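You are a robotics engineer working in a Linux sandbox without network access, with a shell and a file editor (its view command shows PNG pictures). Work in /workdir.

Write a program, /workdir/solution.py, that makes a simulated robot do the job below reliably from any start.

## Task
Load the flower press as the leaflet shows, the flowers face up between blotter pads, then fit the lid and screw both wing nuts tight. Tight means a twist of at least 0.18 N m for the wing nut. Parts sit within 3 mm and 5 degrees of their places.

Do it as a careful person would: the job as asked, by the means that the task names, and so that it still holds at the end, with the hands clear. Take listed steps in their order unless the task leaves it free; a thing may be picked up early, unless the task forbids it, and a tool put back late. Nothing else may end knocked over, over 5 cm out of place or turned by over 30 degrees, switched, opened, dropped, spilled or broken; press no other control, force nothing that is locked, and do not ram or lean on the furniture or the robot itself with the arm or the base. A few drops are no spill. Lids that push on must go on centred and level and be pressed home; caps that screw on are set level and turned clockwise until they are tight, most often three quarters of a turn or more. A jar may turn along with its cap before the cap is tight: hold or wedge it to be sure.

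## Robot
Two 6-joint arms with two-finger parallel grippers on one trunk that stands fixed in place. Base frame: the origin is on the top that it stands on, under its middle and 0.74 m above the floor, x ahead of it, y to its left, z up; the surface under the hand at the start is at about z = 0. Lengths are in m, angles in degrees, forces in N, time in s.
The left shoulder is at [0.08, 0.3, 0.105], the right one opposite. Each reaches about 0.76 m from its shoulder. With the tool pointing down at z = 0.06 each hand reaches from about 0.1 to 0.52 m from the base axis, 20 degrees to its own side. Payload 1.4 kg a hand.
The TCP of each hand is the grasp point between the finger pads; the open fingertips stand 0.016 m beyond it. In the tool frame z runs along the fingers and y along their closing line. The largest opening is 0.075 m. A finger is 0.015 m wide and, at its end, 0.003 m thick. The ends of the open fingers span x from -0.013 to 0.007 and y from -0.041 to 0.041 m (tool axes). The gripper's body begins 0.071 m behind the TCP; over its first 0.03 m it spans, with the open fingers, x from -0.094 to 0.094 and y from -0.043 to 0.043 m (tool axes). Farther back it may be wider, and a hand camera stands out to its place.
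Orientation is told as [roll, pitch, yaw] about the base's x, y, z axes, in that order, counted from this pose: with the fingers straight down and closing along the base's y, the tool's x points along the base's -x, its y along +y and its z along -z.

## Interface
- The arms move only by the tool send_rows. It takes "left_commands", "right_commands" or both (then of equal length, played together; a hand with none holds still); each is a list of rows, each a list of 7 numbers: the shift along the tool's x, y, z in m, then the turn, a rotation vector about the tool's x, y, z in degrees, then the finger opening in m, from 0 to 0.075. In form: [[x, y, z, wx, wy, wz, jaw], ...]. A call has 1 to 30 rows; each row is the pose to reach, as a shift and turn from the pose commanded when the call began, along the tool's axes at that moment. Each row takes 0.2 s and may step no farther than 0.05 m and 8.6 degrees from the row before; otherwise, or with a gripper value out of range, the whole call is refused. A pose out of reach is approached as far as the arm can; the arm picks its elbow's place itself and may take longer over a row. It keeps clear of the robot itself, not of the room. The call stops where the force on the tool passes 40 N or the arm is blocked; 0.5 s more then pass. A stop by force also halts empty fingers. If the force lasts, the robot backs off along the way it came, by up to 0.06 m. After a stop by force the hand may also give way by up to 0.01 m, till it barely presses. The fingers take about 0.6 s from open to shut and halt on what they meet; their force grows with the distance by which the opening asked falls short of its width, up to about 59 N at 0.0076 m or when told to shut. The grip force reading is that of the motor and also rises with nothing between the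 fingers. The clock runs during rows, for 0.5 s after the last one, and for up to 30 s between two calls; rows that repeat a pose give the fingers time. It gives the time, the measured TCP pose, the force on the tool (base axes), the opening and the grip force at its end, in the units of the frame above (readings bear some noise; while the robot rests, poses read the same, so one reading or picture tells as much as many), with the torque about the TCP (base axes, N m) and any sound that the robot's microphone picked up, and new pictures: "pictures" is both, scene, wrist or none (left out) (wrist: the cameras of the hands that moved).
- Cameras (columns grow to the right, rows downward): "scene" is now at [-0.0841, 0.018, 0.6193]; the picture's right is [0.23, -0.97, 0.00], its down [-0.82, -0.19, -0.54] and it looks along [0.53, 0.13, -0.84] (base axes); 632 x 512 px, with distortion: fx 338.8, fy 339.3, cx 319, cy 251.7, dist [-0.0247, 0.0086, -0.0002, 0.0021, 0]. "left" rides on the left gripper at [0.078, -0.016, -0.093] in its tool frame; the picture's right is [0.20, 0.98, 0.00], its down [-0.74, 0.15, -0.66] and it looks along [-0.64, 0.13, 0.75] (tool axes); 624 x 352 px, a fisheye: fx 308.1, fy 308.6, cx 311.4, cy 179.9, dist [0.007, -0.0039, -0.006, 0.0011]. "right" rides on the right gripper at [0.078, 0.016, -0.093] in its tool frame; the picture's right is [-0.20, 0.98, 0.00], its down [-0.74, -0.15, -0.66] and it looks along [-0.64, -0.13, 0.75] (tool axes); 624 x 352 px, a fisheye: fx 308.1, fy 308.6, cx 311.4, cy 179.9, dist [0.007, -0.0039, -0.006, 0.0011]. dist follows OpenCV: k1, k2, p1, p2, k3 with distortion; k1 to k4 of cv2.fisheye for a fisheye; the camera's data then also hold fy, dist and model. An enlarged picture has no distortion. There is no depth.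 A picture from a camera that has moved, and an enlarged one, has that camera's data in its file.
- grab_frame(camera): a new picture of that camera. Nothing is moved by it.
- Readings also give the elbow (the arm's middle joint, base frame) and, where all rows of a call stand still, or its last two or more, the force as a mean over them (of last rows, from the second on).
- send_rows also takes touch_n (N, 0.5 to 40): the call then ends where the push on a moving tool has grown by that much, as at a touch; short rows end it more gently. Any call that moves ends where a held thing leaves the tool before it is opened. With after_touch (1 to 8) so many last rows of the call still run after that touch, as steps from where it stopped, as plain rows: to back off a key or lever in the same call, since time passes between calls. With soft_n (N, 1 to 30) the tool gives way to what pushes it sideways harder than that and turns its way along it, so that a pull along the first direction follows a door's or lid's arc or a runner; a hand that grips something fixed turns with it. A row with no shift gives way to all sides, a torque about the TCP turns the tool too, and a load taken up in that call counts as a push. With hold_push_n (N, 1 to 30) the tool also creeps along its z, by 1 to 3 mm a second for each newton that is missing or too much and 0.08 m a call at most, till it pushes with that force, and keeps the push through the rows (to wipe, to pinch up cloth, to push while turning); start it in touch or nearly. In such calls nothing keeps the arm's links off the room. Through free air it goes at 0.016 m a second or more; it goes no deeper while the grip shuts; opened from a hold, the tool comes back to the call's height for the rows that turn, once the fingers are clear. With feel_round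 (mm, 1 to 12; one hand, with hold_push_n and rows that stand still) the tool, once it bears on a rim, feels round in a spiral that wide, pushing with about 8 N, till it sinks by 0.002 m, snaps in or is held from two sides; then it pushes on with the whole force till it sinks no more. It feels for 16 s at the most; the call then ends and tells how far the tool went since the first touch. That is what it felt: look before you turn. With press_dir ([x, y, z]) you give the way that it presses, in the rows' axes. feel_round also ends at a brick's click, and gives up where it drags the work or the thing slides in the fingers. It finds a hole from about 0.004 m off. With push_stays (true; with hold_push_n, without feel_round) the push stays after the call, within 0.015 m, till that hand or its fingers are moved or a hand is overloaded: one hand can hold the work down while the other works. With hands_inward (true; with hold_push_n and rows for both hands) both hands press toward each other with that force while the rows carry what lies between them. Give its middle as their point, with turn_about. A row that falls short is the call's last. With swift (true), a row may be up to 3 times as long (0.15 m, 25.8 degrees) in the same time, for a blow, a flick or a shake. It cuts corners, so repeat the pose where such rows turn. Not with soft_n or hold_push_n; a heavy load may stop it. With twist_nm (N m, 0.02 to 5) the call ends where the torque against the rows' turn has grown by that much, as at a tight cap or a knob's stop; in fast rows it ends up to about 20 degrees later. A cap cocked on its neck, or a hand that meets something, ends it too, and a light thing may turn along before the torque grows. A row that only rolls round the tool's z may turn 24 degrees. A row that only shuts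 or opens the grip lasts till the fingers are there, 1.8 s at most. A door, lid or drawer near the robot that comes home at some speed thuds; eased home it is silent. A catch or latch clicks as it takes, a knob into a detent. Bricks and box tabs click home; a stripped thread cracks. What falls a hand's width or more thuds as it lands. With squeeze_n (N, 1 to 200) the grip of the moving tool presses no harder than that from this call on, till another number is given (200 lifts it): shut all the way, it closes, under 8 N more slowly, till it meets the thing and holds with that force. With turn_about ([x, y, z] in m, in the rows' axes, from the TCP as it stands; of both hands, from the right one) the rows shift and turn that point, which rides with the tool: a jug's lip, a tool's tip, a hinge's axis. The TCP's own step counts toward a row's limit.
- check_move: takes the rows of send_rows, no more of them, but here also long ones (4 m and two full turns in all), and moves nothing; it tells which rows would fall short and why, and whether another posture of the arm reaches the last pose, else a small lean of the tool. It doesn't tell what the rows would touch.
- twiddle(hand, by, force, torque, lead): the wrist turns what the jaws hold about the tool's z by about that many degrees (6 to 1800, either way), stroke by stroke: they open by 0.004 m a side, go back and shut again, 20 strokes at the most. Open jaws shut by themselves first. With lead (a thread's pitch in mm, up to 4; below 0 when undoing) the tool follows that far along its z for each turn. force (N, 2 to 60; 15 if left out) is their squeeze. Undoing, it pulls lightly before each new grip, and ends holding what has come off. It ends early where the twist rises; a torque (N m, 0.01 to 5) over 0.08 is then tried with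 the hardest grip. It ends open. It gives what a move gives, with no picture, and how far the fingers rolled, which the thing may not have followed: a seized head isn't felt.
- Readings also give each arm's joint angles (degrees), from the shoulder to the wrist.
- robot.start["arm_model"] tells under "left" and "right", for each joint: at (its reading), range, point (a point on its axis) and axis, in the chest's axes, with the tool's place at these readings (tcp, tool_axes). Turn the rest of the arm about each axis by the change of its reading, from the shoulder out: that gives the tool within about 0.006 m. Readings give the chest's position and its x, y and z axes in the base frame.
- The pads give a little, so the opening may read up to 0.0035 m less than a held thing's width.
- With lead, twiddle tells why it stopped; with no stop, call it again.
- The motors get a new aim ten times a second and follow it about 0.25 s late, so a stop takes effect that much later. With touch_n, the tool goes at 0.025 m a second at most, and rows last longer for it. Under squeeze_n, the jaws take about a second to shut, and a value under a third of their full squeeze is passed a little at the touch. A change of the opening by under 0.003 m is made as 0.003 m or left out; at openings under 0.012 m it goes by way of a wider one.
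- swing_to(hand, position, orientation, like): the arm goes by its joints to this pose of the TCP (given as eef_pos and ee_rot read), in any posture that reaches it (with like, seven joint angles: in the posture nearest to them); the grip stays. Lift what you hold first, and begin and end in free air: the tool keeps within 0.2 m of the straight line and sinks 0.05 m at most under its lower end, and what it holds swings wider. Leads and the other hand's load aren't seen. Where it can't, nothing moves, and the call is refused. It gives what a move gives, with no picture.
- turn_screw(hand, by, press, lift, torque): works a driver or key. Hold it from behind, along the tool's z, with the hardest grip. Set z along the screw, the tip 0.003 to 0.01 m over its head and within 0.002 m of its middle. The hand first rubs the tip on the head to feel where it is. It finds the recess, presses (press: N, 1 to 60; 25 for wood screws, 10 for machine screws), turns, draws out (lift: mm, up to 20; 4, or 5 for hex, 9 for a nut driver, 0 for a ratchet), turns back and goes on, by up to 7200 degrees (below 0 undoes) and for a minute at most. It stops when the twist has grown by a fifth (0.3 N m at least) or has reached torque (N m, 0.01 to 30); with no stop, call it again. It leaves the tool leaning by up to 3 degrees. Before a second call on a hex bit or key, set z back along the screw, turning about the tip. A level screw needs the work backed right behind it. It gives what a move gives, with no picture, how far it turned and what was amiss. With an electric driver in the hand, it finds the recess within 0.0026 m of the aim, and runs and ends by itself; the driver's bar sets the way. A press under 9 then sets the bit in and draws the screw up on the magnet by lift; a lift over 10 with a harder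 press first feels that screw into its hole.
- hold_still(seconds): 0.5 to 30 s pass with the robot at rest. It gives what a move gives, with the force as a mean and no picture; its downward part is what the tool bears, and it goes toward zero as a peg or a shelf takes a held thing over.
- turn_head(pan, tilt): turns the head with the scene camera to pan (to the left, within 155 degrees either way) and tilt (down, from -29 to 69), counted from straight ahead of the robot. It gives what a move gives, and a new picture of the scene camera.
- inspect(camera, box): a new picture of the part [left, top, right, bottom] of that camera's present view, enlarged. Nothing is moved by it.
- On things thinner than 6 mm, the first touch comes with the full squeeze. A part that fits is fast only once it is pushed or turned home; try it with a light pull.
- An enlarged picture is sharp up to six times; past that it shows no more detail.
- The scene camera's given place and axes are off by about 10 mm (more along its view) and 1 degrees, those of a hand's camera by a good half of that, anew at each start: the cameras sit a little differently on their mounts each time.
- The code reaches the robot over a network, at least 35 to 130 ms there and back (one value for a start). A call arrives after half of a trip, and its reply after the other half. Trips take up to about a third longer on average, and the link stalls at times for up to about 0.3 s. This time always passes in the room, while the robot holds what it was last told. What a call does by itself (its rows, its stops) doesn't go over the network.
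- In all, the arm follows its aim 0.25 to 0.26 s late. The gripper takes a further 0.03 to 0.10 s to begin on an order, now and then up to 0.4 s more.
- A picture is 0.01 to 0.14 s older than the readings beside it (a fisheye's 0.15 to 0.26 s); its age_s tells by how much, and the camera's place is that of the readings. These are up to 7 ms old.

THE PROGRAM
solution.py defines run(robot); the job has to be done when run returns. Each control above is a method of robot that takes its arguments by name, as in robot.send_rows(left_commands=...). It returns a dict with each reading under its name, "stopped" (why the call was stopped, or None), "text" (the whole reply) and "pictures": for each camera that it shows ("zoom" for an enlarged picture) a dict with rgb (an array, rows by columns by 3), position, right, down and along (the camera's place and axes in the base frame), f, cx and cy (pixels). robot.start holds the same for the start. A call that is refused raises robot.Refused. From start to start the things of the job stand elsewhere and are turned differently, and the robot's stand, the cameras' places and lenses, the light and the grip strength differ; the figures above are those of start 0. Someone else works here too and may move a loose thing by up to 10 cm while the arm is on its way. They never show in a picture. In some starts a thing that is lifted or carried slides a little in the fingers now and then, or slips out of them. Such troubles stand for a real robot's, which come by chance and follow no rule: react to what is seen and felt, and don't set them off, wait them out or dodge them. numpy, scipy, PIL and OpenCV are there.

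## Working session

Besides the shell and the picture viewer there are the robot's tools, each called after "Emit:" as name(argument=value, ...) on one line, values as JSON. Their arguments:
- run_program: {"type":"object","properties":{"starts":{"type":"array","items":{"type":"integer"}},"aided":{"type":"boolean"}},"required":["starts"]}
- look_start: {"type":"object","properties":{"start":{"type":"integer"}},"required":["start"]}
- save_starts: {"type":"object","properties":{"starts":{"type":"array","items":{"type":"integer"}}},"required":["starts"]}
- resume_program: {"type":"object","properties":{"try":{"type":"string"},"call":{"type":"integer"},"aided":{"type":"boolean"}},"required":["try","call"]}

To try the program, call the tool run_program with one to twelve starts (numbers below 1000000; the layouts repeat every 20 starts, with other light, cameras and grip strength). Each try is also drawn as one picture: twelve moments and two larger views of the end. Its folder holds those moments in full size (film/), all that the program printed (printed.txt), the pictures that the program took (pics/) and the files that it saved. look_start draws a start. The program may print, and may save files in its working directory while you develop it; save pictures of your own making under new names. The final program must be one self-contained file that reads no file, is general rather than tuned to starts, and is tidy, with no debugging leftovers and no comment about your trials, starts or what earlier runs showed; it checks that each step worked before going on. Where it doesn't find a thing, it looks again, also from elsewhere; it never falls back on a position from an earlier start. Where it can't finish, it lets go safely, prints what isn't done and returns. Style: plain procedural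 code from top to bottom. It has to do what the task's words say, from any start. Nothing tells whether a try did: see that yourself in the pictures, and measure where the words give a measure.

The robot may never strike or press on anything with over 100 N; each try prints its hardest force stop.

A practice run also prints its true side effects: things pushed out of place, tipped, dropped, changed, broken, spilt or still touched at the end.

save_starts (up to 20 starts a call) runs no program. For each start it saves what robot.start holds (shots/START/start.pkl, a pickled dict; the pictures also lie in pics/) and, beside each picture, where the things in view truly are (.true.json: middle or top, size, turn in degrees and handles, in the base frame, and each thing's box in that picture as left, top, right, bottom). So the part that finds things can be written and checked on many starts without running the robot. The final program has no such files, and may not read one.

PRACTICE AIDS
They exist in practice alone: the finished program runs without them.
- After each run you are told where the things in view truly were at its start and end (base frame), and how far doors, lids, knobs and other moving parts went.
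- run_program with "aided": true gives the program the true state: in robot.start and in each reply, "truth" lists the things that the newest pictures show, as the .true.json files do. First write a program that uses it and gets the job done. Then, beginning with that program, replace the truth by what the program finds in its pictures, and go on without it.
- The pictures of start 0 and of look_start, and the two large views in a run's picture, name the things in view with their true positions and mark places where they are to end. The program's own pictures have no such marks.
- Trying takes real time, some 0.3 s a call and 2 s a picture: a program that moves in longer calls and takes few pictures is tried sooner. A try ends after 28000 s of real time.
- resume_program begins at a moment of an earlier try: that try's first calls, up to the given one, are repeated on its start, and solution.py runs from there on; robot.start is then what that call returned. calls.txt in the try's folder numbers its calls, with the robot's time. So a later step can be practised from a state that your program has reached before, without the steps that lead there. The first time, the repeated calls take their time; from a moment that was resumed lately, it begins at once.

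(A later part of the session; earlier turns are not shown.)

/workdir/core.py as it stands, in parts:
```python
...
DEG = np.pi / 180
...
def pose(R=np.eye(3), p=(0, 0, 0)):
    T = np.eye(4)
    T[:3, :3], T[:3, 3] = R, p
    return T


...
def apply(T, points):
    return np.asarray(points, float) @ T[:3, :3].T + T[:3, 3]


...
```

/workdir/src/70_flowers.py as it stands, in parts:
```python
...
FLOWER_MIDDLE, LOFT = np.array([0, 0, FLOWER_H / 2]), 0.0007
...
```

```bash
cd /workdir; cat src/00_head.py src/10_geom.py src/20_arm.py
```

```text
"""Loads the flower press as its leaflet shows, fits the lid and screws both wing nuts tight.

The arms' readings are off by some degrees, so the program first calibrates arms and cameras on the
parts, whose shapes it knows. The left hand then does the work at the press; the right hand passes
it the flowers that lie beyond its reach.
"""
from types import SimpleNamespace as Bag

import cv2
import numpy as np
from scipy.ndimage import gaussian_filter1d, map_coordinates
from scipy.optimize import least_squares, nnls
from scipy.spatial import cKDTree
from scipy.spatial.transform import Rotation

DEG = np.pi / 180
UP = np.array([0.0, 0.0, 1.0])

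# The kit, in metres. Slabs are given as half length, half width and thickness.
LAYERS = ("yellow", "purple", "pink")
SLAB = {"base": (0.105, 0.040, 0.015), "pad": (0.100, 0.028, 0.006), "lid": (0.105, 0.029, 0.012)}
BOARD_TOP = 0.008
RESTING_TOP = {"base": 0.023, "pad": 0.022, "lid": 0.020}
BOLT_X, BOLT_R, BOLT_TOP, HOLE_R = 0.083, 0.003, 0.096, 0.0042
SPOT_PITCH, SPOT_R = 0.048, 0.02075
FLOWER_R, FLOWER_H, HEART_R, HEART_Z = 0.019, 0.009, 0.0052, 0.0073
FLOWER_RINGS, BACK_RINGS = ((0.0194, 0.002), (0.01825, 0.0058)), ((0.0105, 0.009), (0.012, 0.007))
HUB_R, HUB_H, WING_HALF = 0.0073, 0.0085, 0.0015
WING = ((0.0074, 0.0018), (0.0134, 0.0045), (0.0165, 0.0131), (0.0163, 0.0166), (0.010, 0.0181), (0.0061, 0.0099))

# The robot.
JOINTS = [0, 1, 3, 4, 5, 6]
TIP = 0.016
FINGER_END = (0.0055, 0.002)
WRIST = (-0.0445, 0.0, -0.166)
HAND_CORNERS = np.array([(0, 0, TIP), (-0.094, 0, -0.071), (0.094, 0, -0.071)])
OPEN, FLOWER_JAW, NUT_JAW, WING_JAW = 0.075, 0.054, 0.046, 0.06
TRAVEL_Z = 0.128

# Fingers that are told to shut may crush a flower, however light the squeeze; a fixed opening bounds their travel.
FLOWER_PINCH = 0.0355

# Friction and play are mastered by bringing each joint to rest from the same side, the way of RUN_UP.
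RUN_UP = np.array([1.0, 1.0, 1.0, -1.0, 1.0, 1.0])
LEAD = np.array([0.7, 0.6, 0.5, 0.5, 0.8, 1.0]) * DEG
SHORT = np.array([0.03, 0.08, 0.05, 0.05, 0.05, 0.05]) * DEG
SIDEWAYS = np.array([True, False, False, False, True, True])

job = Bag()


class Trouble(Exception):
    """A step that could not be done."""


class Mishap(Exception):
    """An attempt that went wrong and may be made again."""


# ---------------------------------------------------------------- geometry

def spin(vector):
    return cv2.Rodrigues(np.array(vector, float))[0]


def spin_vector(R):
    axis = np.array([R[2, 1] - R[1, 2], R[0, 2] - R[2, 0], R[1, 0] - R[0, 1]]) / 2
    sine, cosine = np.linalg.norm(axis), (R[0, 0] + R[1, 1] + R[2, 2] - 1) / 2
    if sine < 1e-4:
        return axis if cosine > 0 else cv2.Rodrigues(np.ascontiguousarray(R))[0].ravel()
    return axis * np.arctan2(sine, cosine) / sine


def pose(R=np.eye(3), p=(0, 0, 0)):
    T = np.eye(4)
    T[:3, :3], T[:3, 3] = R, p
    return T


def inverse(T):
    return pose(T[:3, :3].T, -T[:3, :3].T @ T[:3, 3])


def apply(T, points):
    return np.asarray(points, float) @ T[:3, :3].T + T[:3, 3]


def nudged(T, twist):
    """The pose shifted, and turned about its own origin, along the base's axes."""
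    return pose(spin(twist[3:]) @ T[:3, :3], T[:3, 3] + twist[:3])


def gap(goal, T):
    return np.r_[goal[:3, 3] - T[:3, 3], spin_vector(goal[:3, :3] @ T[:3, :3].T)]


def raised(T, dz):
    return pose(T[:3, :3], T[:3, 3] + dz * UP)


def level(x, y, z, yaw):
    return pose(spin(yaw * UP), (x, y, z))


def heading(T):
    return np.arctan2(T[1, 0], T[0, 0])


def facing(T):
    """The way that a hand's camera faces."""
    return np.arctan2(-T[0, 1], T[1, 1])


def tilt(T):
    return np.arccos(min(1.0, abs(T[2, 2])))


def wrap(angle, period=2 * np.pi):
    return (angle + period / 2) % period - period / 2


def unit(v):
    return v / (np.linalg.norm(v, axis=-1, keepdims=True) + 1e-12)


def apart(a, b):
    return float(np.hypot(a[0] - b[0], a[1] - b[1]))


def squared(axes):
    U, _, V = np.linalg.svd(np.array(axes, float).T)
    return U @ V


def hand_axes(yaw, lean=0.0, roll=0.0):
    """Fingers down, the hand's camera facing along yaw; lean swings the fingertips that way."""
    return spin(yaw * UP) @ spin([0, -lean, 0]) @ spin([roll, 0, 0]) @ np.diag([-1.0, 1.0, -1.0])


# ---------------------------------------------------------------- arms

# An arm's errors: joint offsets, sag for each metre of lever, the camera's twist, the stand's shift and tilt.
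ERROR_MEAN = np.r_[np.zeros(6), np.array([1, 0, 4, 5]) * DEG, np.zeros(11)]
ERROR_SPREAD = np.r_[np.full(6, 2 * DEG), np.array([1, 1.5, 3, 3]) * DEG, np.full(3, 0.004), np.full(3, 0.8 * DEG),
                     np.full(3, 0.008), np.full(2, 1 * DEG)]
PLAY = np.array([0.2, 0, 0, 0.2, 0.2, 0.2]) * DEG


def make_arm(name, start):
    """An arm as it truly stands; its model is the arm as readings and commands take it."""
    given, chest = start["arm_model"][name], np.array(start["chest position"])
    model = Bag(zero=np.array(given["at"])[JOINTS] * DEG, points=np.array(given["point"])[JOINTS] + chest,
                axes=unit(np.array(given["axis"])[JOINTS]),
                home=pose(squared(given["tool_axes"]), np.array(given["tcp"]) + chest))
    arm = Bag(name=name, model=model, zero=model.zero, limits=np.array(given["range"])[JOINTS] * DEG,
              command=model.home, motor=model.zero.copy(), slack=np.zeros(6),
              lag=np.array([[-0.6, -1.6, -1.2, -1.0, -0.9, -1.1], [0.55, 1.1, 1.1, 1.0, 1.0, 1.1]]) * DEG,
              mount=inverse(model.home) @ camera_pose(start["pictures"][name]),
              lens=lens_of(start["pictures"][name]), jaw=OPEN, width=OPEN, tint=None, reply={}, tips=[], in_step=True,
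              parked=False, primed=False)
    set_errors(arm, ERROR_MEAN.copy())
    return arm


def stand(arm, errors):
    foot = pose(p=arm.model.points[0])
    return nudged(foot, np.r_[errors[16:21], 0]) @ inverse(foot)


def set_errors(arm, errors):
    T = stand(arm, errors)
    arm.errors, arm.home = errors, T @ arm.model.home
    arm.points, arm.axes = apply(T, arm.model.points), arm.model.axes @ T[:3, :3].T
    arm.eye = nudged(arm.mount, errors[10:16])


def chain(arm, q):
    """The tool's pose at these joint angles, and each joint's place and axis."""
    R, p, places, axes = np.eye(3), np.zeros(3), [], []
    for point, axis, turn in zip(arm.points, arm.axes, q - arm.zero):
        places.append(R @ point + p)
        axes.append(R @ axis)
        R = R @ spin(axis * turn)
        p = places[-1] - R @ point
    return pose(R, p) @ arm.home, np.array(places), np.array(axes)


def jacobian(point, places, axes):
    return np.vstack([np.cross(axes, point - places).T, axes.T])


def solve(arm, T, seed):
    """The joint angles nearest to the seed that give this pose, or None."""
    q = seed.copy()
    for _ in range(40):
        here, places, axes = chain(arm, q)
        miss = gap(T, here)
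        if np.abs(miss).max() < 2e-6:
            return q
        J = jacobian(here[:3, 3], places, axes)
        step = np.linalg.solve(J.T @ J + 1e-6 * np.eye(6), J.T @ miss)
        q += step * min(1.0, 0.4 / np.abs(step).max())
    return None


def bend(arm, q, errors):
    """By how much the links stand off their motors, play aside."""
    T, places, axes = chain(arm.model, q)
    lever = np.cross(axes[1:5], apply(T, (-0.02, 0, -0.06)) - places[1:5]) @ -UP
    return errors[:6] + np.r_[0, errors[6:10] * lever, 0]


def links(arm, motor, slack, errors):
    return motor + bend(arm, motor, errors) + PLAY * slack


def posture(arm):
    return links(arm, arm.motor, arm.slack, arm.errors)


def tool(arm):
    """Where the tool truly is."""
    return chain(arm, posture(arm))[0]


def within_limits(arm, q, margin=2.5 * DEG):
    motor = q - arm.errors[:6]
    return bool(np.all(motor > arm.limits[:, 0] + margin) and np.all(motor < arm.limits[:, 1] - margin)
                and motor[2] > 24 * DEG)


def azimuth(arm, place):
    return np.arctan2(place[1] - arm.points[0][1], place[0] - arm.points[0][0])


def reach(arm, T, margin=2.5 * DEG):
    """The elbow-up posture for a pose of the tool, or None if the arm cannot take it."""
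    wrist, camera = apply(T, [WRIST, (0.1, 0, -0.09)])
    if apart(wrist, arm.points[0]) < 0.145 + 0.2 * margin or apart(camera, arm.points[0]) < 0.075 + 0.2 * margin:
        return None
    way, sense = azimuth(arm, wrist), np.sign(arm.axes[[0, 5], 2])
    seed = np.array([way * sense[0], 0.3, 1.5, 1.3, np.pi / 2, wrap(facing(T) - way) * sense[1]])
    q = solve(arm, T, seed)
    return q if q is not None and within_limits(arm, q, margin) else None


def in_reach(arm, poses):
    return [T for T in poses if reach(arm, T) is not None]


def leaned(arm, T, most, point=(0, 0, TIP), margin=2.5 * DEG):
    """The pose, leaned outward about a point of the tool no more than the arm needs; or None."""
    pivot = apply(T, point)
    axis = unit(np.cross(pivot - arm.points[0], UP))
    for lean in np.arange(0, most + 1e-6, 1.5 * DEG):
        R = spin(axis * lean) @ T[:3, :3]
        candidate = pose(R, pivot - R @ point)
        if reach(arm, candidate, margin) is not None:
            return candidate
    return None


def read_pose(reply, name):
    roll, pitch, yaw = np.array(reply[name + "_ee_rot"]) * DEG
    return pose(hand_axes(yaw, -pitch, roll), reply[name + "_eef_pos"])


def take_reading(arm, reply):
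    rough = np.array(reply[arm.name + "_joint angles"])[JOINTS] * DEG
    picture = (reply.get("pictures") or {}).get(arm.name)
    read = camera_pose(picture) @ inverse(arm.mount) if picture else read_pose(reply, arm.name)
    motor = solve(arm.model, read, rough)
    if motor is None or np.abs(motor - rough).max() > 0.5 * DEG:
        motor = rough
    arm.slack = np.clip(arm.slack - (motor - arm.motor) / PLAY.max(), -1, 1)
    arm.motor, arm.width, arm.reply = motor, reply[arm.name + "_width"], reply


def send_rows(arm, rows, **options):
    """Plays rows with one hand. A stop sets the commands of both arms back to where they stand."""
    reply = job.robot.send_rows(**{arm.name + "_commands": rows}, **options)
    take_reading(arm, reply)
    if reply["stopped"]:
        for each in job.arms:
            each.command, each.in_step = read_pose(reply, each.name), False
    return reply


def send(arm, commands, jaws=None, **options):
    """Plays joint commands as rows, with more rows between those that lie too far apart."""
    jaws = [arm.jaw] * len(commands) if jaws is None else jaws
    steps, last, arm.parked, arm.primed = [], arm.command, False, False
    for q, jaw in zip(commands, jaws):
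        T = chain(arm.model, np.clip(q, arm.limits[:, 0] + 0.1 * DEG, arm.limits[:, 1] - 0.1 * DEG))[0]
        way = gap(T, last)
        turn = spin_vector(last[:3, :3].T @ T[:3, :3])
        widest = 23 if np.linalg.norm(way[:3]) < 1e-6 and np.hypot(*turn[:2]) < 1e-5 else 8.4
        count = int(max(np.linalg.norm(way[:3]) / 0.048, np.linalg.norm(turn) / (widest * DEG))) + 1
        steps += [(nudged(last, way * k / count), jaw) for k in range(1, count + 1)]
        last = T
    for first in range(0, len(steps), 30):
        rows, begin = [], arm.command
        for T, jaw in steps[first:first + 30]:
            local = inverse(arm.command) @ T
            rows.append([float(v) for v in (*local[:3, 3], *spin_vector(local[:3, :3]) / DEG, jaw)])
        extra = {k: v for k, v in options.items() if k != "pictures" or first + 30 >= len(steps)}
        reply = send_rows(arm, rows, **extra)
        arm.command, arm.jaw = T, jaw
        if reply["stopped"] or any("out of reach" in key for key in reply):
            arm.command = nearest_on_way([begin] + [T for T, _ in steps[first:first + 30]], read_pose(reply, arm.name))
            arm.in_step = False
            return False
    return True


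def nearest_on_way(way, T):
    """Where a stop leaves the command: on the rows' line, as far along as the tool got."""
    poses = [nudged(a, gap(b, a) * share) for a, b in zip(way, way[1:]) for share in np.linspace(0, 1, 11)]
    return min(poses, key=lambda P: np.linalg.norm(gap(P, T) * [1, 1, 1, 0.1, 0.1, 0.1]))


def get_in_step(arm):
    """After a stop, makes sure of the commanded pose by naming it outright. It needs free air."""
    if not arm.in_step:
        T = chain(arm.model, arm.motor + lag_along(arm, 0))[0]
        angles = Rotation.from_matrix(T[:3, :3] @ hand_axes(0)).as_euler("xyz", degrees=True)
        try:
            reply = job.robot.swing_to(hand=arm.name, position=T[:3, 3].tolist(), orientation=angles.tolist())
            take_reading(arm, reply)
            arm.command, arm.in_step = T, True
        except job.robot.Refused:
            pass


def motor_for(arm, q, direction):
    """The motor angles that bring the links to q, coming along the direction."""
    return q - bend(arm, q - arm.errors[:6], arm.errors) + PLAY * direction


def lag_along(arm, direction):
    """How far a command must lead its motor to overcome friction; midway for a joint at rest."""
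    return arm.lag.mean(0) + direction * (arm.lag[1] - arm.lag[0]) / 2


def commands_for(arm, path):
    """Joint commands that make the links follow a path in spite of friction and play."""
    commands, at, motor, direction = [], posture(arm), arm.motor, np.zeros(6)
    for q in path:
        moves = np.abs(q - at) > 0.08 * DEG
        direction = np.where(moves, np.sign(q - at), direction)
        motor = np.where(moves, motor_for(arm, q, direction), motor)
        at = np.where(moves, q, at)
        commands.append(motor + lag_along(arm, direction))
    return commands, motor, direction


def route(arm, start, goal, step):
    """Postures from one to another, with the tool on a straight line that bends round the arm's own foot."""
    a, b, foot = chain(arm, start)[0][:3, 3], chain(arm, goal)[0][:3, 3], arm.points[0]
    count = int(max(np.linalg.norm(b - a) / step, np.abs(goal - start).max() / (7.5 * DEG))) + 1
    path, nearest = [], min(0.2, apart(a, foot), apart(b, foot))
    for share in np.arange(1, count + 1) / count:
        rough, place = start + share * (goal - start), a + share * (b - a)
        place += unit((place - foot) * [1, 1, 0]) * max(0, nearest - apart(place, foot))
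        q = solve(arm, pose(chain(arm, rough)[0][:3, :3], place), rough)
        path.append(q if q is not None and within_limits(arm, q, 1.5 * DEG) else rough)
    return path


def run_up(arm, q):
    """Commands that back every joint off and bring it to q from the same side as always."""
    motor = motor_for(arm, q, RUN_UP)
    back = motor - RUN_UP * 0.9 * DEG + lag_along(arm, -RUN_UP)
    end = motor + lag_along(arm, RUN_UP)
    ramp = [end - RUN_UP * short * DEG for short in (0.9, 0.6, 0.3, 0, 0, 0)]
    return [back, back] + ramp + [motor + lag_along(arm, 0)], motor


def learn_lag(arm, motor, direction, rate):
    miss = np.clip(motor - arm.motor, -0.5 * DEG, 0.5 * DEG)
    arm.lag[0] += rate * miss * (direction < 0)
    arm.lag[1] += rate * miss * (direction > 0)


def posture_for(arm, T):
    q = reach(arm, T, 1.2 * DEG)
    if q is None:
        raise Mishap("the %s hand cannot reach %s" % (arm.name, T[:3, 3].round(3)))
    return q


def play(arm, commands, jaw=None, **options):
    if not send(arm, commands, None if jaw is None else [jaw] * len(commands), **options):
        raise Mishap(arm.reply["stopped"] or "the %s hand fell short" % arm.name)


def path_through(arm, goals, step):
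    postures = [posture(arm)] + [posture_for(arm, T) for T in goals]
    return [q for start, goal in zip(postures, postures[1:]) for q in route(arm, start, goal, step)]


def move(arm, goals, step=0.035, exact=False, **options):
    """Takes the tool through these poses. An exact move ends with a run-up, which needs free air."""
    path = path_through(arm, goals, step)
    if exact:
        ending, motor = run_up(arm, path[-1])
        play(arm, commands_for(arm, path[:-1])[0] + ending, **options)
        arm.slack, arm.primed = -RUN_UP, True
        learn_lag(arm, motor, RUN_UP, 0.6)
    else:
        commands, motor, direction = commands_for(arm, path)
        play(arm, commands + [commands[-1]] * 2 + [motor + lag_along(arm, 0)], **options)


def above(arm, goal, rise):
    """A pose over the goal from which every joint comes to it the way of the run-up."""
    q = posture_for(arm, goal)
    lead = RUN_UP * (q - posture_for(arm, raised(goal, rise)))
    return chain(arm, q - RUN_UP * np.maximum(lead, LEAD))[0]


def glide(arm, way):
    """Turns the joints on by these angles the way of the run-up, first those that move the tool sideways."""
    way = np.where(way > 0.04 * DEG, way, 0)
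    motor, commands = arm.motor, []
    for part in (way * SIDEWAYS, way * ~SIDEWAYS) if way.max() > DEG else (way,):
        motor, last = motor + RUN_UP * part, np.minimum(part, 0.9 * DEG)
        shares = np.linspace(1, 0, int(np.ceil((part - last).max() / DEG)) + 1)[1:]
        shorts = [last + share * (part - last) for share in shares]
        shorts += [np.minimum(last, short * DEG) for short in (0.6, 0.3) if short * DEG < last.max()] + [0, 0, 0]
        commands += [motor + lag_along(arm, RUN_UP * (part > 0)) - RUN_UP * short for short in shorts]
    play(arm, commands + [motor + lag_along(arm, 0)])
    arm.primed = True
    if np.abs(motor - arm.motor).max() < 0.7 * DEG:
        learn_lag(arm, motor, RUN_UP * (way > 0), 0.4)


def approach(arm, goal, tolerance, rise=0.012, point=(0, 0, TIP), span=0.02):
    """Brings a point that rides with the tool down to its goal; span is the lever on which yaw counts."""
    weights, work, q = np.array([1, 1, 0.7, 0.015, 0.015, span]), pose(p=point), posture_for(arm, goal)
    for attempt in range(5):
        if attempt or not arm.primed or min(RUN_UP * (q - posture(arm))) < -0.05 * DEG:
            lift = goal[2, 3] + rise - tool(arm)[2, 3]
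            move(arm, [raised(tool(arm), lift)] * int(lift > 0.004) + [above(arm, goal, rise)], 0.006, exact=True)
        step = RUN_UP * (motor_for(arm, q, RUN_UP) - arm.motor) - SHORT
        for glides in range(6):
            glide(arm, step)
            T, places, axes = chain(arm, posture(arm))
            miss = weights * gap(goal @ work, T @ work)
            dbg("   glide", (step / DEG).round(2), mm(miss / weights))
            if miss[2] < (-0.003 if glides else -0.007) or glides and np.hypot(*miss[:2]) > 0.005:
                raise Mishap("the hand has met something")
            if np.linalg.norm(miss) < tolerance:
                return
            J = weights[:, None] * jacobian((T @ work)[:3, 3], places, axes) * RUN_UP
            step = nnls(np.vstack([J, np.diag([0.03, 0.06, 0.06, 0.02, 0.015, 0.005])]), np.r_[miss, np.zeros(6)])[0]
            step[step < 0.045 * DEG] = 0
            if np.linalg.norm(J @ step - miss) > min(0.8 * np.linalg.norm(miss), 1.2 * tolerance):
                break
        if np.linalg.norm(miss) < tolerance * (1.25 + 0.25 * attempt):
            return
    if np.linalg.norm(miss) > 3.5 * tolerance:
        raise Mishap("the hand would not come to its place")


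def way_up(arm, T, z):
    """Poses that lift the tool to a height; straight up for as long as the arm can."""
    radial = (T[:3, 3] - arm.points[0]) * [1, 1, 0]
    easier, pull, way = unit(radial) * np.sign(0.25 - np.linalg.norm(radial)), 0.0, []
    for dz in np.linspace(0, z - T[2, 3], max(0, int((z - T[2, 3]) / 0.028 + 0.85)) + 1)[1:]:
        for more in np.arange(0, 0.12, 0.008):
            lifted = pose(T[:3, :3], T[:3, 3] + dz * UP + (pull + more) * easier)
            if reach(arm, lifted) is not None:
                way, pull = way + [lifted], pull + more
                break
    return way


def travel(arm, goal, height=None, **options):
    """Goes up, across and down to the goal."""
    height = job.travel_z if height is None else height
    if arm.parked:
        get_in_step(arm)
    move(arm, way_up(arm, tool(arm), height) + way_up(arm, goal, height)[::-1] + [goal], **options)


def set_jaw(arm, opening, **options):
    """Opens or shuts the fingers with the arm at rest."""
    send_rows(arm, [[0.0] * 6 + [opening]] * 2, **options)
    arm.jaw = opening
    return arm.width


def is_shut(arm):
    return arm.jaw <= FLOWER_PINCH


def lift(arm):
    """Takes the hand up to the height at which it travels, as far as it gets."""
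    way = way_up(arm, tool(arm), job.travel_z)
    try:
        if way:
            move(arm, way, step=0.015)
    except Mishap:
        pass
    get_in_step(arm)


def park(arm):
    """Takes the hand to its own side, out of the scene camera's way and above what lies there."""
    foot = arm.points[0] * [1, 1, 0]
    goal = (pose(hand_axes(35 * DEG), foot + (0.10, 0.20, job.travel_z)) if arm is job.left
            else pose(hand_axes(-15 * DEG, 15 * DEG), foot + (0.30, -0.09, 0.19)))
    if not arm.parked:
        travel(arm, goal, step=0.04)
        arm.parked = True
```

```bash
cd /workdir; cat src/70_flowers.py src/90_run.py; cat tmp/fo5.py
```

```text
# ---------------------------------------------------------------- flowers

LYING = (0.006, 0.006, 0.005, 20 * DEG, 20 * DEG, 1e-3)
LEVEL = (0.004, 0.004, 0.0002, 0.5 * DEG, 0.5 * DEG, 1e-3)
LAID = (0.004, 0.004, 0.0003, 10 * DEG, 10 * DEG, 1e-3)
PINCHED = (0.004, 0.004, 0.001, 8 * DEG, 8 * DEG, 1e-3)
FLOWER_MIDDLE, LOFT = np.array([0, 0, FLOWER_H / 2]), 0.0007
LEANS = np.arange(0, 31, 5) * DEG
SCOOP_LEAN, FLIP_LEAN, SCOOP_AHEAD = 40 * DEG, -65 * DEG, (-0.0012, 0, 0.001)


def is_scooping(T):
    return tilt(T) > (LEANS[-1] + SCOOP_LEAN) / 2


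def hide_bolts(view, above_z):
    for x in (-BOLT_X, BOLT_X):
        hide(view, apply(job.press, box_corners(0.0035, 0.0035, above_z - RESTING_TOP["base"],
                                                BOLT_TOP - RESTING_TOP["base"]) + (x, 0, 0)))


def flower_view(arm, T):
    view = hand_view(arm, box_corners(0.04, 0.04, -0.008, 0.015) + T[:3, 3])
    hide_bolts(view, T[2, 3] + FLOWER_H)
    return view


def see_flower(arm, colour, T, spread):
    """Fits a loose flower near this pose in a close picture from a hand."""
    view = flower_view(arm, T)
    near = spots(view, colour, T[:3, 3], (0.022, 0.022), T[2, 3] + 0.005, 0.017, 0.3)
    fit = fit_flower(view, colour, pose(T[:3, :3], np.r_[near[0].p[:2], T[2, 3]]), spread) if near else None
    keep("flower", view, T0=T, T=fit and fit.T, colour=colour)
    if fit:
        dbg("see", colour, "%.2f %.2f" % (fit.cover, fit.snug), fit.face_down, fit.anchored, mm(gap(fit.T, T)[:3]), mm(fit.T[:3, 3]), "tilt %.0f" % (tilt(fit.T) / DEG))
    if fit is None or fit.cover < 0.8 or fit.snug < (0.4 if fit.anchored else 0.6):
        raise Mishap("the flower is no longer where it was")
    z = min((0, BOARD_TOP, RESTING_TOP["lid"], RESTING_TOP["pad"], job.top), key=lambda z: abs(z - fit.T[2, 3]))
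    if tilt(fit.T) < 8 * DEG and abs(z - fit.T[2, 3]) < 0.0035 and not is_scooping(tool(arm)):
        fit.T = fit_flower(view, colour, pose(p=np.r_[fit.T[:2, 3], z]), LEVEL).T
    return fit


def flower_in_hand(arm, colour, hold):
    """Looks how the held flower, which the fingers squash a little, sits in the hand now; None if it is gone."""
    T, across = tool(arm) @ hold, hold[1, :3]
    view = flower_view(arm, T)
    fit = fit_flower(view, colour, T, PINCHED, np.eye(3) - np.outer(across, across) * (1 - arm.width / FLOWER_R / 2))
    keep("heldflower", view, T0=T, T=fit.T, colour=colour, hold=hold, width=arm.width)
    dbg("in hand %.2f %.2f" % (fit.cover, fit.snug), fit.face_down, fit.anchored, mm(gap(fit.T, T)))
    if fit.cover < 0.6:
        return None
    return inverse(tool(arm)) @ fit.T if fit.cover > 0.75 and fit.snug > (0.3 if fit.anchored else 0.6) else hold


def flower_grip(arm, flower, T, face_down=False):
    """The way in which a hand takes a flower: a tilted one across its slope, one face down with a far lean."""
    tilted, middle, now = tilt(T) > 8 * DEG, apply(T, FLOWER_MIDDLE), facing(tool(arm))
    tip_z = max(BOARD_TOP + 0.0005, middle[2] - 0.003) if tilted else T[2, 3] + 0.002
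    close, failures = apart(tool(arm)[:3, 3], middle) < 0.04, failures_at(middle, arm.name)

    def dislike(yaw):
        slope = abs(T[:3, 2] @ (-np.sin(yaw), np.cos(yaw), 0)) * tilted
        return (12 * slope + 0.5 * close * abs(wrap(yaw - now)) + 0.6 * failures
                + 0.2 * min(failures, 1) * np.cos(2 * yaw + 2 * failures))

    if face_down and not tilted:
        scoop = easiest_grip(arm, middle, tip_z - 0.0007, FLOWER_JAW, [SCOOP_LEAN], flower, dislike)
        if scoop is not None and scoop.cost < 5:
            scoop.T = scoop.T @ pose(p=SCOOP_AHEAD)
            return scoop
    return easiest_grip(arm, middle, tip_z, FLOWER_JAW, LEANS, flower, dislike)


def look_at_flower(arm, flower):
    """Takes the hand over a flower; gives the flower's fit and the pose in which to take it."""
    fit = Bag(T=pose(p=flower.p - FLOWER_MIDDLE), face_down=False)
    for looks in range(4):
        grip = flower_grip(arm, flower, fit.T, fit.face_down)
        if grip is None:
            raise Mishap("the flower lies out of reach")
        if looks == 3 or looks and np.linalg.norm(gap(grip.T, tool(arm))[3:]) < 12 * DEG:
            return fit, grip.T
        travel(arm, above(arm, grip.T, 0.03), None if apart(tool(arm)[:3, 3], flower.p) > 0.04 else 0,
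               exact=True, jaw=FLOWER_JAW)
        fit = see_flower(arm, flower.kind, fit.T, LAID if flower.p[2] > job.top else LYING)
        flower.p = apply(fit.T, FLOWER_MIDDLE)


def pinch_flower(arm, T):
    """Shuts the fingers lightly on a flower, a little more on one that would not come; gives its pose in the hand."""
    opening = FLOWER_PINCH - 0.001 * int(np.clip(failures_at(T[:3, 3]) - 1, 0, 3))
    for _ in range(2):
        set_jaw(arm, opening, squeeze_n=200)
        dbg("width", arm.width, arm.reply[arm.name + "_grasp_force"])
    hold = inverse(tool(arm)) @ T
    hold[1, 3] -= apply(hold, FLOWER_MIDDLE)[1]
    return hold


def flower_goal(hold, place, R):
    """The tool's pose, with these axes, in which the held flower hangs just over a place."""
    rim = apply(hold, np.vstack([ring(0.017, 0), ring(0.017, FLOWER_H)]))
    lowest = (np.vstack([rim, box_corners(0.005, 0.02, 0, TIP)]) @ R.T)[:, 2].min()
    return pose(R, np.r_[place[:2] - (R @ apply(hold, FLOWER_MIDDLE))[:2], place[2] + 0.0012 - lowest])


def set_flower_down(arm, colour, hold, place, R, tolerance):
    """Carries the held flower to a place, with the hand's axes R, and lets it go there."""
    carry(arm, above(arm, flower_goal(hold, place, R), 0.018))
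    seen = flower_in_hand(arm, colour, hold)
    if seen is None or apart(seen[:3, 3], hold[:3, 3]) > 0.009:
        raise Mishap("the flower has slipped")
    approach(arm, flower_goal(seen, place, R), tolerance)
    set_jaw(arm, FLOWER_JAW - 0.004)
    move(arm, [raised(tool(arm), 0.02)], 0.008)


def pass_flower(arm, colour, hold):
    """Lays the held flower flat on the board where the left hand can take it straight."""
    place, goal = place_to_unload(arm)
    set_flower_down(arm, colour, hold, place, goal[:3, :3], 0.002)
    job.things.append(Bag(kind=colour, p=place + FLOWER_MIDDLE, score=1.0))


def fetch_flower(flower, place):
    """Brings a flower to its place on the pad, or first to where the left hand can take it straight.

    Tells whether the pad is to be looked at again.
    """
    grips = [flower_grip(arm, flower, pose(p=flower.p - FLOWER_MIDDLE)) for arm in job.arms]
    grips = grips[:1] if flower.p[2] > job.top and grips[0] else grips
    arm = min(filter(None, grips), default=Bag(arm=job.left),
              key=lambda grip: grip.cost + 0.3 * (grip.arm is job.right)).arm
    dbg("flower", flower.kind, flower.p, "%.2f" % flower.score, arm.name, [g and round(float(g.cost), 1) for g in grips], len(job.things))
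    try:
        park(job.right if arm is job.left else job.left)
        fit, grip = look_at_flower(arm, flower)
        approach(arm, grip, 0.0009 if is_scooping(grip) else 0.0014, 0.014)
        hold = pinch_flower(arm, fit.T)
        if is_scooping(grip):
            job.failures.append((flower.p, arm.name))
            tip_over(arm, FLIP_LEAN, FLOWER_R)
            forget(flower)
            park(arm)
            return flower.p[2] > job.top
        forget(flower)
        if arm is job.left and tilt(hold) < 6 * DEG and tilt(grip) < 3 * DEG and not fit.face_down:
            set_flower_down(arm, flower.kind, hold, place, hand_axes(heading(job.press)), 0.0007)
            return True
        pass_flower(arm, flower.kind, hold)
        return flower.p[2] > job.top
    except Mishap as mishap:
        dbg("MISHAP", mishap)
        job.failures.append((flower.p, arm.name))
        forget(flower)
        if is_shut(arm):
            lift(arm)
            if flower_in_hand(arm, flower.kind, hold) is None:
                set_jaw(arm, FLOWER_JAW)
        put_aside(arm)
        return True


def look_at_layer(colour, tolerance):
    """Looks at the top pad; gives the places that are still empty and the flowers that lie amiss."""
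    view, top = look_at_press(), raised(job.press, job.stack)
    near = [spot.p for spot in spots(view, colour, top[:3, 3], (0.12, 0.12), top[2, 3] + 0.005, 0.017, 0.45)
            if np.all(np.abs(apply(inverse(top), spot.p)[:2]) < SLAB["pad"][:2])]
    bare = Bag(**vars(view))
    for p in near:
        hide(bare, flower_cloud() * 1.1 + p - FLOWER_MIDDLE)
    pad = fit_top(bare, "pad")
    dbg("pad %.2f" % pad.share, pad.count, mm(gap(pad.T, top)))
    if pad.share > 0.6:
        top = nudged(top, gap(pad.T, top) * (0.5, 0.5, 1, 0, 0, 0.5))
    places = [apply(top, (k * SPOT_PITCH, 0, 0)) for k in (-1, 1, 0)]
    job.top, job.layer, strays = top[2, 3], [], []
    hide_bolts(view, job.top + FLOWER_H)
    for p in near:
        fit = fit_flower(view, colour, pose(p=np.r_[p[:2], job.top + LOFT]), LAID)
        flower = Bag(kind=colour, p=apply(fit.T, FLOWER_MIDDLE), score=1.0)
        off = min(apart(flower.p, place) for place in places)
        dbg("  laid %.2f %.2f" % (fit.cover, fit.snug), fit.face_down, fit.anchored, mm(apply(inverse(top), flower.p)[:2]), "tilt %.0f" % (tilt(fit.T) / DEG))
        if off < tolerance and tilt(fit.T) < 18 * DEG and not fit.face_down:
            job.layer.append(flower)
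        elif off < 0.015 or fit.cover > 0.75 and not failures_at(flower.p) > 2:
            strays.append(flower)
    job.wanted[colour] = 3 - len(job.layer)
    return [place for place in places if all(apart(flower.p, place) > 0.01 for flower in job.layer)], strays


def add_flowers(colour):
    """Lays three flowers of a colour on the top pad, and sets right any that lie amiss."""
    changed, tolerance = True, 0.0014
    for _ in attempts(24, "the %s flowers could not all be laid" % colour):
        try:
            if changed:
                empty, strays = look_at_layer(colour, tolerance)
            if not empty:
                return
            if strays:
                job.things += strays
                fetch_flower(strays[0], min(empty, key=lambda place: apart(place, strays[0].p)))
                forget(*strays)
                tolerance = min(tolerance + 0.00015, 0.002)
            else:
                changed = fetch_flower(find_thing(colour), empty[0])
        except Mishap as mishap:
            dbg("MISHAP outer", mishap)
            for arm in job.arms:
                back_off(arm)


# ---------------------------------------------------------------- the job

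def take_stock():
    """Notes where the kit lies, once the arms are calibrated."""
    job.stack, job.top, job.top_kind = 0.0, RESTING_TOP["base"], "base"
    job.layer, job.things, job.nuts_on, job.failures = [], [], {}, []
    job.wanted = {**{colour: 3 for colour in LAYERS}, "nut": 2}
    base, lid = (next(mark.T for mark in job.marks if mark.kind == kind) for kind in ("base", "lid"))
    set_press(base)
    job.slabs = {"lid": [lid], "pad": [fit.T for fit in find_slabs(scene_view, "pad", 4, [base, lid])]}
    places = np.array([T[:2, 3] for T in [base, lid, *job.slabs["pad"]]])
    job.back = places[:, 0].max() + 0.047, places[:, 1].min() - 0.25
    survey(scene_view)
    map_board()


def get_ready(robot):
    set_up(robot)
    first_survey()
    calibrate()
    take_stock()


def check_press():
    """Makes sure that the lid lies level on the full stack, with a nut down on each end and no flower outside."""
    view = look_at_press()
    for side, nut in job.nuts_on.items():
        if fit_nut(view, level(*bolt_tip(side)[:2], nut.z, 0), THREADED, floors=[nut.z]).cover < 0.5:
            raise Trouble("a wing nut is not on its bolt")
    fit = fit_top(view, "lid")
    dbg("end lid %.2f" % fit.share, mm(gap(fit.T, raised(job.press, job.stack))))
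    if fit.share < 0.6 or tilt(fit.T) > 4 * DEG:
        raise Trouble("the lid does not lie level")
    hide(view, apply(job.press, box_corners(0.105, 0.02, job.stack, job.stack + 0.02)))
    if any(spots(view, colour, job.press[:3, 3], (0.12, 0.12), BOARD_TOP + 0.005, 0.017, 0.5) for colour in LAYERS):
        raise Trouble("a flower has come out of the press")


def withdraw():
    """Lets go of everything and takes both hands clear."""
    for arm in getattr(job, "arms", ()):
        try:
            if not arm.parked:
                back_off(arm)
                park(arm)
        except (Mishap, job.robot.Refused):
            print("The %s hand could not be taken all the way aside." % arm.name)


def run(robot):
    steps = [("finding the kit", get_ready, robot)]
    for colour in LAYERS:
        steps += [("the pad under the %s flowers" % colour, add_slab, "pad"),
                  ("the %s flowers" % colour, add_flowers, colour)]
    steps += [("the top pad", add_slab, "pad"), ("the lid", add_slab, "lid"), ("the wing nuts", add_nuts),
              ("the last check", check_press)]
    for index, (_, step, *arguments) in enumerate(steps):
        try:
            step(*arguments)
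        except (Trouble, Mishap, robot.Refused) as trouble:
            print("Stopped: %s. Not done: %s." % (trouble, ", ".join(name for name, *_ in steps[index:])))
            break
    else:
        print("The press is loaded and both wing nuts are tight.")
    withdraw()
import pickle,sys,glob,re,numpy as np
exec(open('tmp/fo.py').read().split("d='runs/'")[0])
rows=[]
for d in sorted(glob.glob('runs/%s_*'%sys.argv[1])):
    L={e[0]:e for e in pickle.load(open(d+'/log.pkl','rb'))}; seen=set(); padoff=np.zeros(2)
    for l in open(d+'/dbg.txt'):
        m=re.search(r'\[(\d+) .*\] pad \S+ \d+ \[(.*)\]',l)
        if m: padoff=np.array(m.group(2).split()[:2],float)
        m=re.search(r'\[(\d+) .*laid .* (\w+) \[(.*)\] tilt',l)
        if not m: continue
        n=int(m.group(1)); x,y=map(float,m.group(3).split()); k=round(x/48)
        t=L[n][3].get('truth'); t=t['things'] if isinstance(t,dict) else t
        b=[q for q in t if q['name']=='press base']
        if not b: continue
        r=rel(t,b[0]); lay=max([q[0] for q in r if q[0]%2],default=None)
        if (lay,k) not in r: continue
        yaw=np.radians(b[0]['yaw']); yaw+=np.pi*(np.sin(yaw)>0)
        R=np.array([[np.cos(yaw),np.sin(yaw)],[-np.sin(yaw),np.cos(yaw)]])
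        e=np.array([x-48*k,y])
        key=(lay,k,*np.round(r[lay,k][1]/3))
        rows.append((k,lay,*e,*(e+0.5*R@padoff),*r[lay,k][1],m.group(2)=='True',key not in seen)); seen.add(key)
A=np.array(rows,float); A=A[np.hypot(A[:,2],A[:,3])<5]
np.set_printoptions(precision=2,suppress=True)
for k in (-1,0,1):
    B=A[A[:,0]==k]; F=B[B[:,9]>0]; print(k,len(B),'first seen mean',F[:,2:4].mean(0),'sd',F[:,2:4].std(0),'true mean',F[:,6:8].mean(0),F[:,6:8].std(0),'| est-true',(B[:,4:6]-B[:,6:8]).mean(0),(B[:,4:6]-B[:,6:8]).std(0),'anch',B[:,8].mean().round(2))
for lay in (1,3,5):
    B=A[A[:,1]==lay]; print('layer',lay,'true',B[:,6:8].mean(0),B[:,6:8].std(0),'est-true',(B[:,4:6]-B[:,6:8]).mean(0),(B[:,4:6]-B[:,6:8]).std(0))
```

```bash
cd /workdir; python3 - <<'E'
p='src/70_flowers.py'
s=open(p).read()
s=s.replace("""LEANS = np.arange(0, 31, 5) * DEG
""","""LEANS = np.arange(0, 31, 5) * DEG
SETTLING = np.array([0.0009, 0, 0])
""")
s=s.replace('''    """The tool's pose, with these axes, in which the held flower hangs just over a place."""
''','''    """The tool's pose, with these axes, from which the held flower drops the last bit and settles on a place."""
''')
s=s.replace("""    return pose(R, np.r_[place[:2] - (R @ apply(hold, FLOWER_MIDDLE))[:2], place[2] + 0.0012 - lowest])
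""","""    return pose(R, np.r_[(place - R @ (apply(hold, FLOWER_MIDDLE) + SETTLING))[:2], place[2] + 0.0012 - lowest])
""")
open(p,'w').write(s)
E
cat src/55_bench.py
```

```text
# ---------------------------------------------------------------- what lies on the bench

def lookouts():
    """Ways to look at the bench, each more thorough than the last; they take points and give a view."""
    yield scene_view
    for arm in job.arms:
        park(arm)
    yield scene_view
    for arm, places in ((job.left, ((0.4, 0.1), (0.18, 0.05), (0.45, 0.35), (0.25, 0.45))),
                        (job.right, ((0.42, -0.1), (0.25, -0.1), (0.35, -0.3)))):
        for place in places:
            goal = leaned(arm, view_pose(arm, np.r_[place, 0], azimuth(arm, place), 10 * DEG, height=0.15), 30 * DEG)
            if goal is not None:
                travel(arm, goal, exact=True, jaw=OPEN)
                yield lambda points: hand_view(arm, points)
        park(arm)


def survey(look):
    """Brings the lists of loose flowers and nuts up to date wherever the bench can be seen."""
    centre, half = np.array([0.33, 0.06, 0.0]), (0.28, 0.42)
    view = look(box_corners(*half, 0, 0.02) + centre)
    hide(view, apply(job.press, box_corners(0.1, 0.028, 0, job.stack + FLOWER_H * bool(job.layer))))
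    for side in job.nuts_on:
        hide(view, apply(job.press, box_corners(0.02, 0.02, job.stack, job.stack + 0.03) + (side * BOLT_X, 0, 0)))
    seen = []
    for kind, count in job.wanted.items():
        found = (spots(view, "brass", centre, half, 0.015, 0.009, 0.25) if kind == "nut"
                 else spots(view, kind, centre, half, 0.013, 0.017, 0.35))
        found = [spot for spot in found if spot.p[0] < job.back[0] + 0.04 and failures_at(spot.p) < 6
                 and all(apart(spot.p, thing.p) > 0.026 for thing in seen if kind == "nut")]
        seen += [Bag(kind=kind, **vars(spot)) for spot in found[:count]]
    hidden = [thing for thing in job.things if all(apart(thing.p, other.p) > 0.03 for other in seen)
              and sample(view.clear, project(view, ring(0.025, 0, 8) + thing.p)[:, None]).min() < 0.5]
    job.things = seen + hidden
    keep("survey", view, things=job.things)


def forget(*things):
    job.things = [thing for thing in job.things if all(thing is not other for other in things)]


def failures_at(place, arm=None):
    return sum(apart(place, other) < 0.02 and arm in (None, name) for other, name in job.failures)


def find_thing(kind):
    """The loose flower of this colour, or the nut, that is easiest to take."""
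    def doubt(thing):
        return failures_at(thing.p) + 10 * max(0, (0.35 if kind == "nut" else 0.62) - thing.score)

    best = None
    for patience, look in enumerate(lookouts()):
        survey(look)
        best = min((thing for thing in job.things if thing.kind == kind), default=None,
                   key=lambda thing: apart(thing.p, job.left.points[0]) + 0.2 * doubt(thing))
        if best is not None and doubt(best) <= 3 * patience:
            return best
    if best is None:
        raise Trouble("no %s was found" % (kind if kind == "nut" else kind + " flower"))
    return best


def map_board():
    """Notes the places that lie well within the spread of the kit, and so on its board."""
    places = [thing.p[:2] for thing in job.things if thing.score > 0.6] + [mark.T[:2, 3] for mark in job.marks]
    places += [T[:2, 3] for T in job.slabs["pad"]]
    hull = cv2.convexHull(np.array(places, np.float32))
    grid = ground_grid(np.mean(places, 0), 0.3, 0.3, BOARD_TOP, 0.005).reshape(-1, 3)
    job.board = grid[[cv2.pointPolygonTest(hull, (float(x), float(y)), True) > 0.022 for x, y, _ in grid]]


def slab_points(kind, z):
    length, width, _ = SLAB[kind]
    return np.array([(x, y, z) for x in np.linspace(-length, length, 19) for y in np.linspace(-width, width, 7)])


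def bolt_tip(side):
    return apply(job.press, (side * BOLT_X, 0, BOLT_TOP - RESTING_TOP["base"]))


def bolt_distance(place):
    return min(apart(place, bolt_tip(side)) for side in (-1, 1))


def obstacles(ignore=None):
    """Points all over what stands on the bench."""
    points = [job.bolts, apply(job.press, np.vstack([slab_points("base", 0), slab_points("pad", job.stack)]))]
    points += [apply(T, slab_points(kind, 0)) for kind, poses in job.slabs.items() for T in poses]
    points += [apply(job.press, ring(0.017, BOLT_TOP - 0.005, 16) + (side * BOLT_X, 0, 0)) for side in job.nuts_on]
    for thing in job.things + job.layer:
        if thing is not ignore:
            radius, z = (0.016, 0.008) if thing.kind == "nut" else (FLOWER_R, 0.004)
            points += [ring(radius, z, 16) + thing.p, ring(radius / 2, z, 6) + thing.p]
    return np.vstack(points)


def hand_gap(T, jaw, points):
    """How near a hand comes to these points; what lies between the open fingers counts as clear."""
    x, y, z = apply(inverse(T), points[points[:, 2] > apply(T, HAND_CORNERS)[:, 2].min() - 0.002]).T
    up, aside = TIP - z, np.abs(y)
    body = np.max([np.abs(x) - 0.1, aside - 0.045, z + 0.071], 0)
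    roots = np.max([np.abs(x + 0.05) - 0.045, aside - jaw / 2 - 0.03, z + 0.055], 0)
    beams = np.max([np.abs(x + 0.045) - 0.05, np.abs(aside - jaw / 2 - 0.014) - 0.013, z + 0.04], 0)
    fingers = np.max([-up, x - 0.007, -0.8 * (x + 0.005 + 0.7 * up), 0.012 - aside,
                      aside - jaw / 2 - 0.003 - 0.27 * up], 0)
    return np.min([body, roots, beams, fingers], initial=1.0)


def leaflet_gap(arm, T, jaw):
    """How near a hand and its wrist come to the leaflet, which leans away behind the kit."""
    wrist = apply(T, WRIST)
    motor = wrist - 0.016 * UP + 0.11 * unit((wrist - arm.points[0]) * [1, 1, 0])
    corners = [(x, side * (jaw / 2 + 0.03), -0.055) for x in (-0.094, 0.0) for side in (-1, 1)] + [(0.1, 0, -0.075)]
    x, y, z = np.vstack([apply(T, corners), motor]).T
    return np.maximum(0.82 * (job.back[0] + 0.7 * z - x), job.back[1] - y).min()


def crowding(arm, T, jaw, points):
    """A cost that grows as a hand in this pose gets close to other things."""
    near, leaflet = hand_gap(T, jaw, points), leaflet_gap(arm, T, jaw)
    bolts = hand_gap(T, jaw, job.bolts) - 0.008 * (arm is job.right)
    return sum(slope * max(0, room - gap_) for gap_, room, slope in
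               ((near, 0.008, 100), (near, 0.002, 500), (bolts, 0.005, 500), (leaflet, 0.018, 150),
                (leaflet, 0.006, 500)))


def free_places():
    """Places on the board with what speaks against each; first those that are clear and near both hands."""
    room = cKDTree(obstacles()[:, :2]).query(job.board[:, :2])[0]
    far = np.max([np.linalg.norm(job.board[:, :2] - arm.points[0][:2], axis=1) for arm in job.arms], 0)
    press = np.maximum(np.abs(apply(inverse(job.press), job.board))[:, :2] - SLAB["base"][:2], 0)
    cost = (far + 30 * np.maximum(0, far - 0.44) + 80 * np.maximum(0, 0.04 - room)
            + 20 * np.maximum(0, 0.07 - np.linalg.norm(press, axis=1))
            + 0.2 * np.array([failures_at(place) for place in job.board]))
    for _ in range(10):
        place = job.board[cost.argmin()]
        yield place, cost.min()
        cost[np.linalg.norm(job.board - place, axis=1) < 0.02] += 100


def hand_over(place, tip_z, yaw, lean=0.0):
    """The tool's pose with the lowest corners of its fingertips at a height, round a place."""
    R = hand_axes(yaw, lean)
    grip = np.r_[place[:2], tip_z + 0.003 + 0.005 * np.sin(abs(lean))]
    return pose(R, grip - R @ (0, 0, TIP - 0.003))


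def first_in_reach(arm, options, margin=6 * DEG):
    """The cheapest of these grips that the arm can take and lift from; or None."""
    return next((grip for grip in sorted(options, key=lambda grip: grip.cost)
                 if all(reach(arm, raised(grip.T, dz), margin) is not None for dz in (0.035, 0))), None)


def easiest_grip(arm, place, tip_z, jaw, leans, ignore=None, dislike=lambda yaw: 0.0):
    """The best pose for a hand round a place, with its cost; or None."""
    points, way, options = obstacles(ignore), azimuth(arm, place), []
    for turn in np.arange(-120, 121, 5) * DEG:
        for lean in leans:
            T = hand_over(place, tip_z, way + turn, lean)
            cost = 0.1 * abs(turn) + 2 * lean + 0.8 * (lean > 0 or arm is job.right) + dislike(way + turn)
            options.append(Bag(T=T, arm=arm, cost=cost + crowding(arm, T, jaw, points)))
    return first_in_reach(arm, options)


def place_to_unload(arm, dislike=lambda yaw: 0.0):
    """A clear place for what a hand holds, from which the left hand can take it straight, and the pose there."""
    options = []
    for place, cost in free_places():
        if options and cost > min(option.cost for option in options):
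            break
        grip = easiest_grip(arm, place, BOARD_TOP + 0.003, FLOWER_JAW, [lean_of(tool(arm))], dislike=dislike)
        if grip is not None:
            again = easiest_grip(job.left, place, BOARD_TOP + 0.002, FLOWER_JAW, [0.0])
            options.append(Bag(place=place, T=grip.T, cost=cost + grip.cost + (again.cost if again else 10)))
    if not options:
        raise Mishap("there is no place to put it down")
    best = min(options, key=lambda option: option.cost)
    dbg("unload at", best.place, "cost %.1f of %d" % (best.cost, len(options)))
    return best.place, best.T


def way_is_clear(arm, way):
    """Tells whether a hand keeps its distance on the way through these poses; near the ends less will do."""
    if len(in_reach(arm, way)) < len(way):
        return False
    points, widest = obstacles(), 0.008 if arm is job.left else 0.025
    for T in (chain(arm, q)[0] for q in path_through(arm, way, 0.008)):
        room = min(widest, 0.005 + 0.3 * min(apart(T[:3, 3], end[:3, 3]) for end in (way[0], way[-1])))
        if min(hand_gap(T, arm.width, points), leaflet_gap(arm, T, arm.width),
               bolt_distance(apply(T, (0, 0, TIP))) - FLOWER_R - BOLT_R) < room:
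            return False
    return True


def carry(arm, goal):
    """Takes a small thing to a pose by the lowest way that leads clear of the press and its bolts."""
    here = tool(arm)
    z = max(here[2, 3] + 0.02, goal[2, 3], 0.062)
    side = np.sign(apply(inverse(job.press), arm.points[0])[1])
    corner, gate, middle = apply(job.press, [(0.17, 0.09 * side, 0), (-0.005, 0.075 * side, 0), (-0.005, 0, 0)])
    for via in ([], [middle], [gate, middle], [corner, gate, middle], [middle, gate]) if arm is job.left else ([],):
        way = [raised(here, z - here[2, 3])] + [pose(goal[:3, :3], np.r_[p[:2], z]) for p in [*via, goal[:3, 3]]]
        if way_is_clear(arm, way):
            dbg("low way", len(via))
            return move(arm, way + [goal], step=0.025, exact=True)
    travel(arm, goal, step=0.025, exact=True)


def lean_of(T):
    return np.arcsin(T[:3, 2] @ (np.cos(facing(T)), np.sin(facing(T)), 0))


def put_aside(arm, dislike=lambda yaw: 0.0):
    """Sets down on a clear place whatever small thing a hand still holds, and lifts the hand clear."""
    if is_shut(arm) and arm.width > 0.008:
        try:
            goal = place_to_unload(arm, dislike)[1]
            travel(arm, above(arm, goal, 0.018), step=0.025, exact=True)
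            approach(arm, goal, 0.002)
        except Mishap:
            pass
    back_off(arm)


def tip_over(arm, lean, extent):
    """Swings the hand to a far lean, low over a clear part of the board, and lets its load fall over.

    Extent is how far the load reaches below the fingertips.
    """
    points, options = obstacles(), []
    room, board = cKDTree(points[:, :2]), cKDTree(job.board[:, :2])
    height = max(0.005 - (HAND_CORNERS @ hand_axes(0, lean).T)[:, 2].min(), extent + 0.002 + TIP * np.cos(lean))
    for place in job.board[::7]:
        for yaw in np.arange(0, 360, 15) * DEG:
            T = pose(hand_axes(yaw, lean), place + height * UP)
            landing, body, wrist = apply(T, [(0, 0, 0), (0, 0, -0.11), WRIST])
            cost = 100 * max(0, 0.055 - room.query(landing[:2])[0]) + 10 * board.query(body[:2])[0]
            cost += failures_at(place)
            if cost < 4 and 0.16 < apart(wrist, arm.points[0]) < 0.45 and bolt_distance(wrist) > 0.11:
                options.append(Bag(T=T, cost=cost + crowding(arm, T, FLOWER_JAW, points)))
    for option in sorted(options, key=lambda option: option.cost):
        high = raised(option.T, job.travel_z - option.T[2, 3])
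        upright = leaned(arm, pose(hand_axes(facing(high)), high[:3, 3]), 20 * DEG)
        if (option.cost < 5 and upright is not None
                and all(reach(arm, T, 5 * DEG) is not None for T in (option.T, high))):
            dbg("tip over at", option.T[:3, 3], "yaw %.0f cost %.1f" % (facing(high) / DEG, option.cost))
            travel(arm, upright, step=0.025)
            move(arm, [high, raised(option.T, 0.02)], 0.02)
            move(arm, [raised(tool(arm), option.T[2, 3] - tool(arm)[2, 3])], 0.005)
            dbg("release", mm(gap(option.T, tool(arm))), arm.width, arm.reply[arm.name + "_contact_force"])
            set_jaw(arm, FLOWER_JAW)
            return move(arm, [high, upright], 0.02)
    raise Mishap("there is no room to turn it over")


def back_off(arm):
    """Opens the fingers a little and lifts the hand clear."""
    if is_shut(arm) or arm.jaw < arm.width - 0.001:
        set_jaw(arm, min(OPEN, max(NUT_JAW, arm.width + 0.016)))
    lift(arm)


def attempts(count, what):
    """Counts the attempts at a step, and gives the step up after the last."""
    yield from range(count)
    raise Trouble(what)
```

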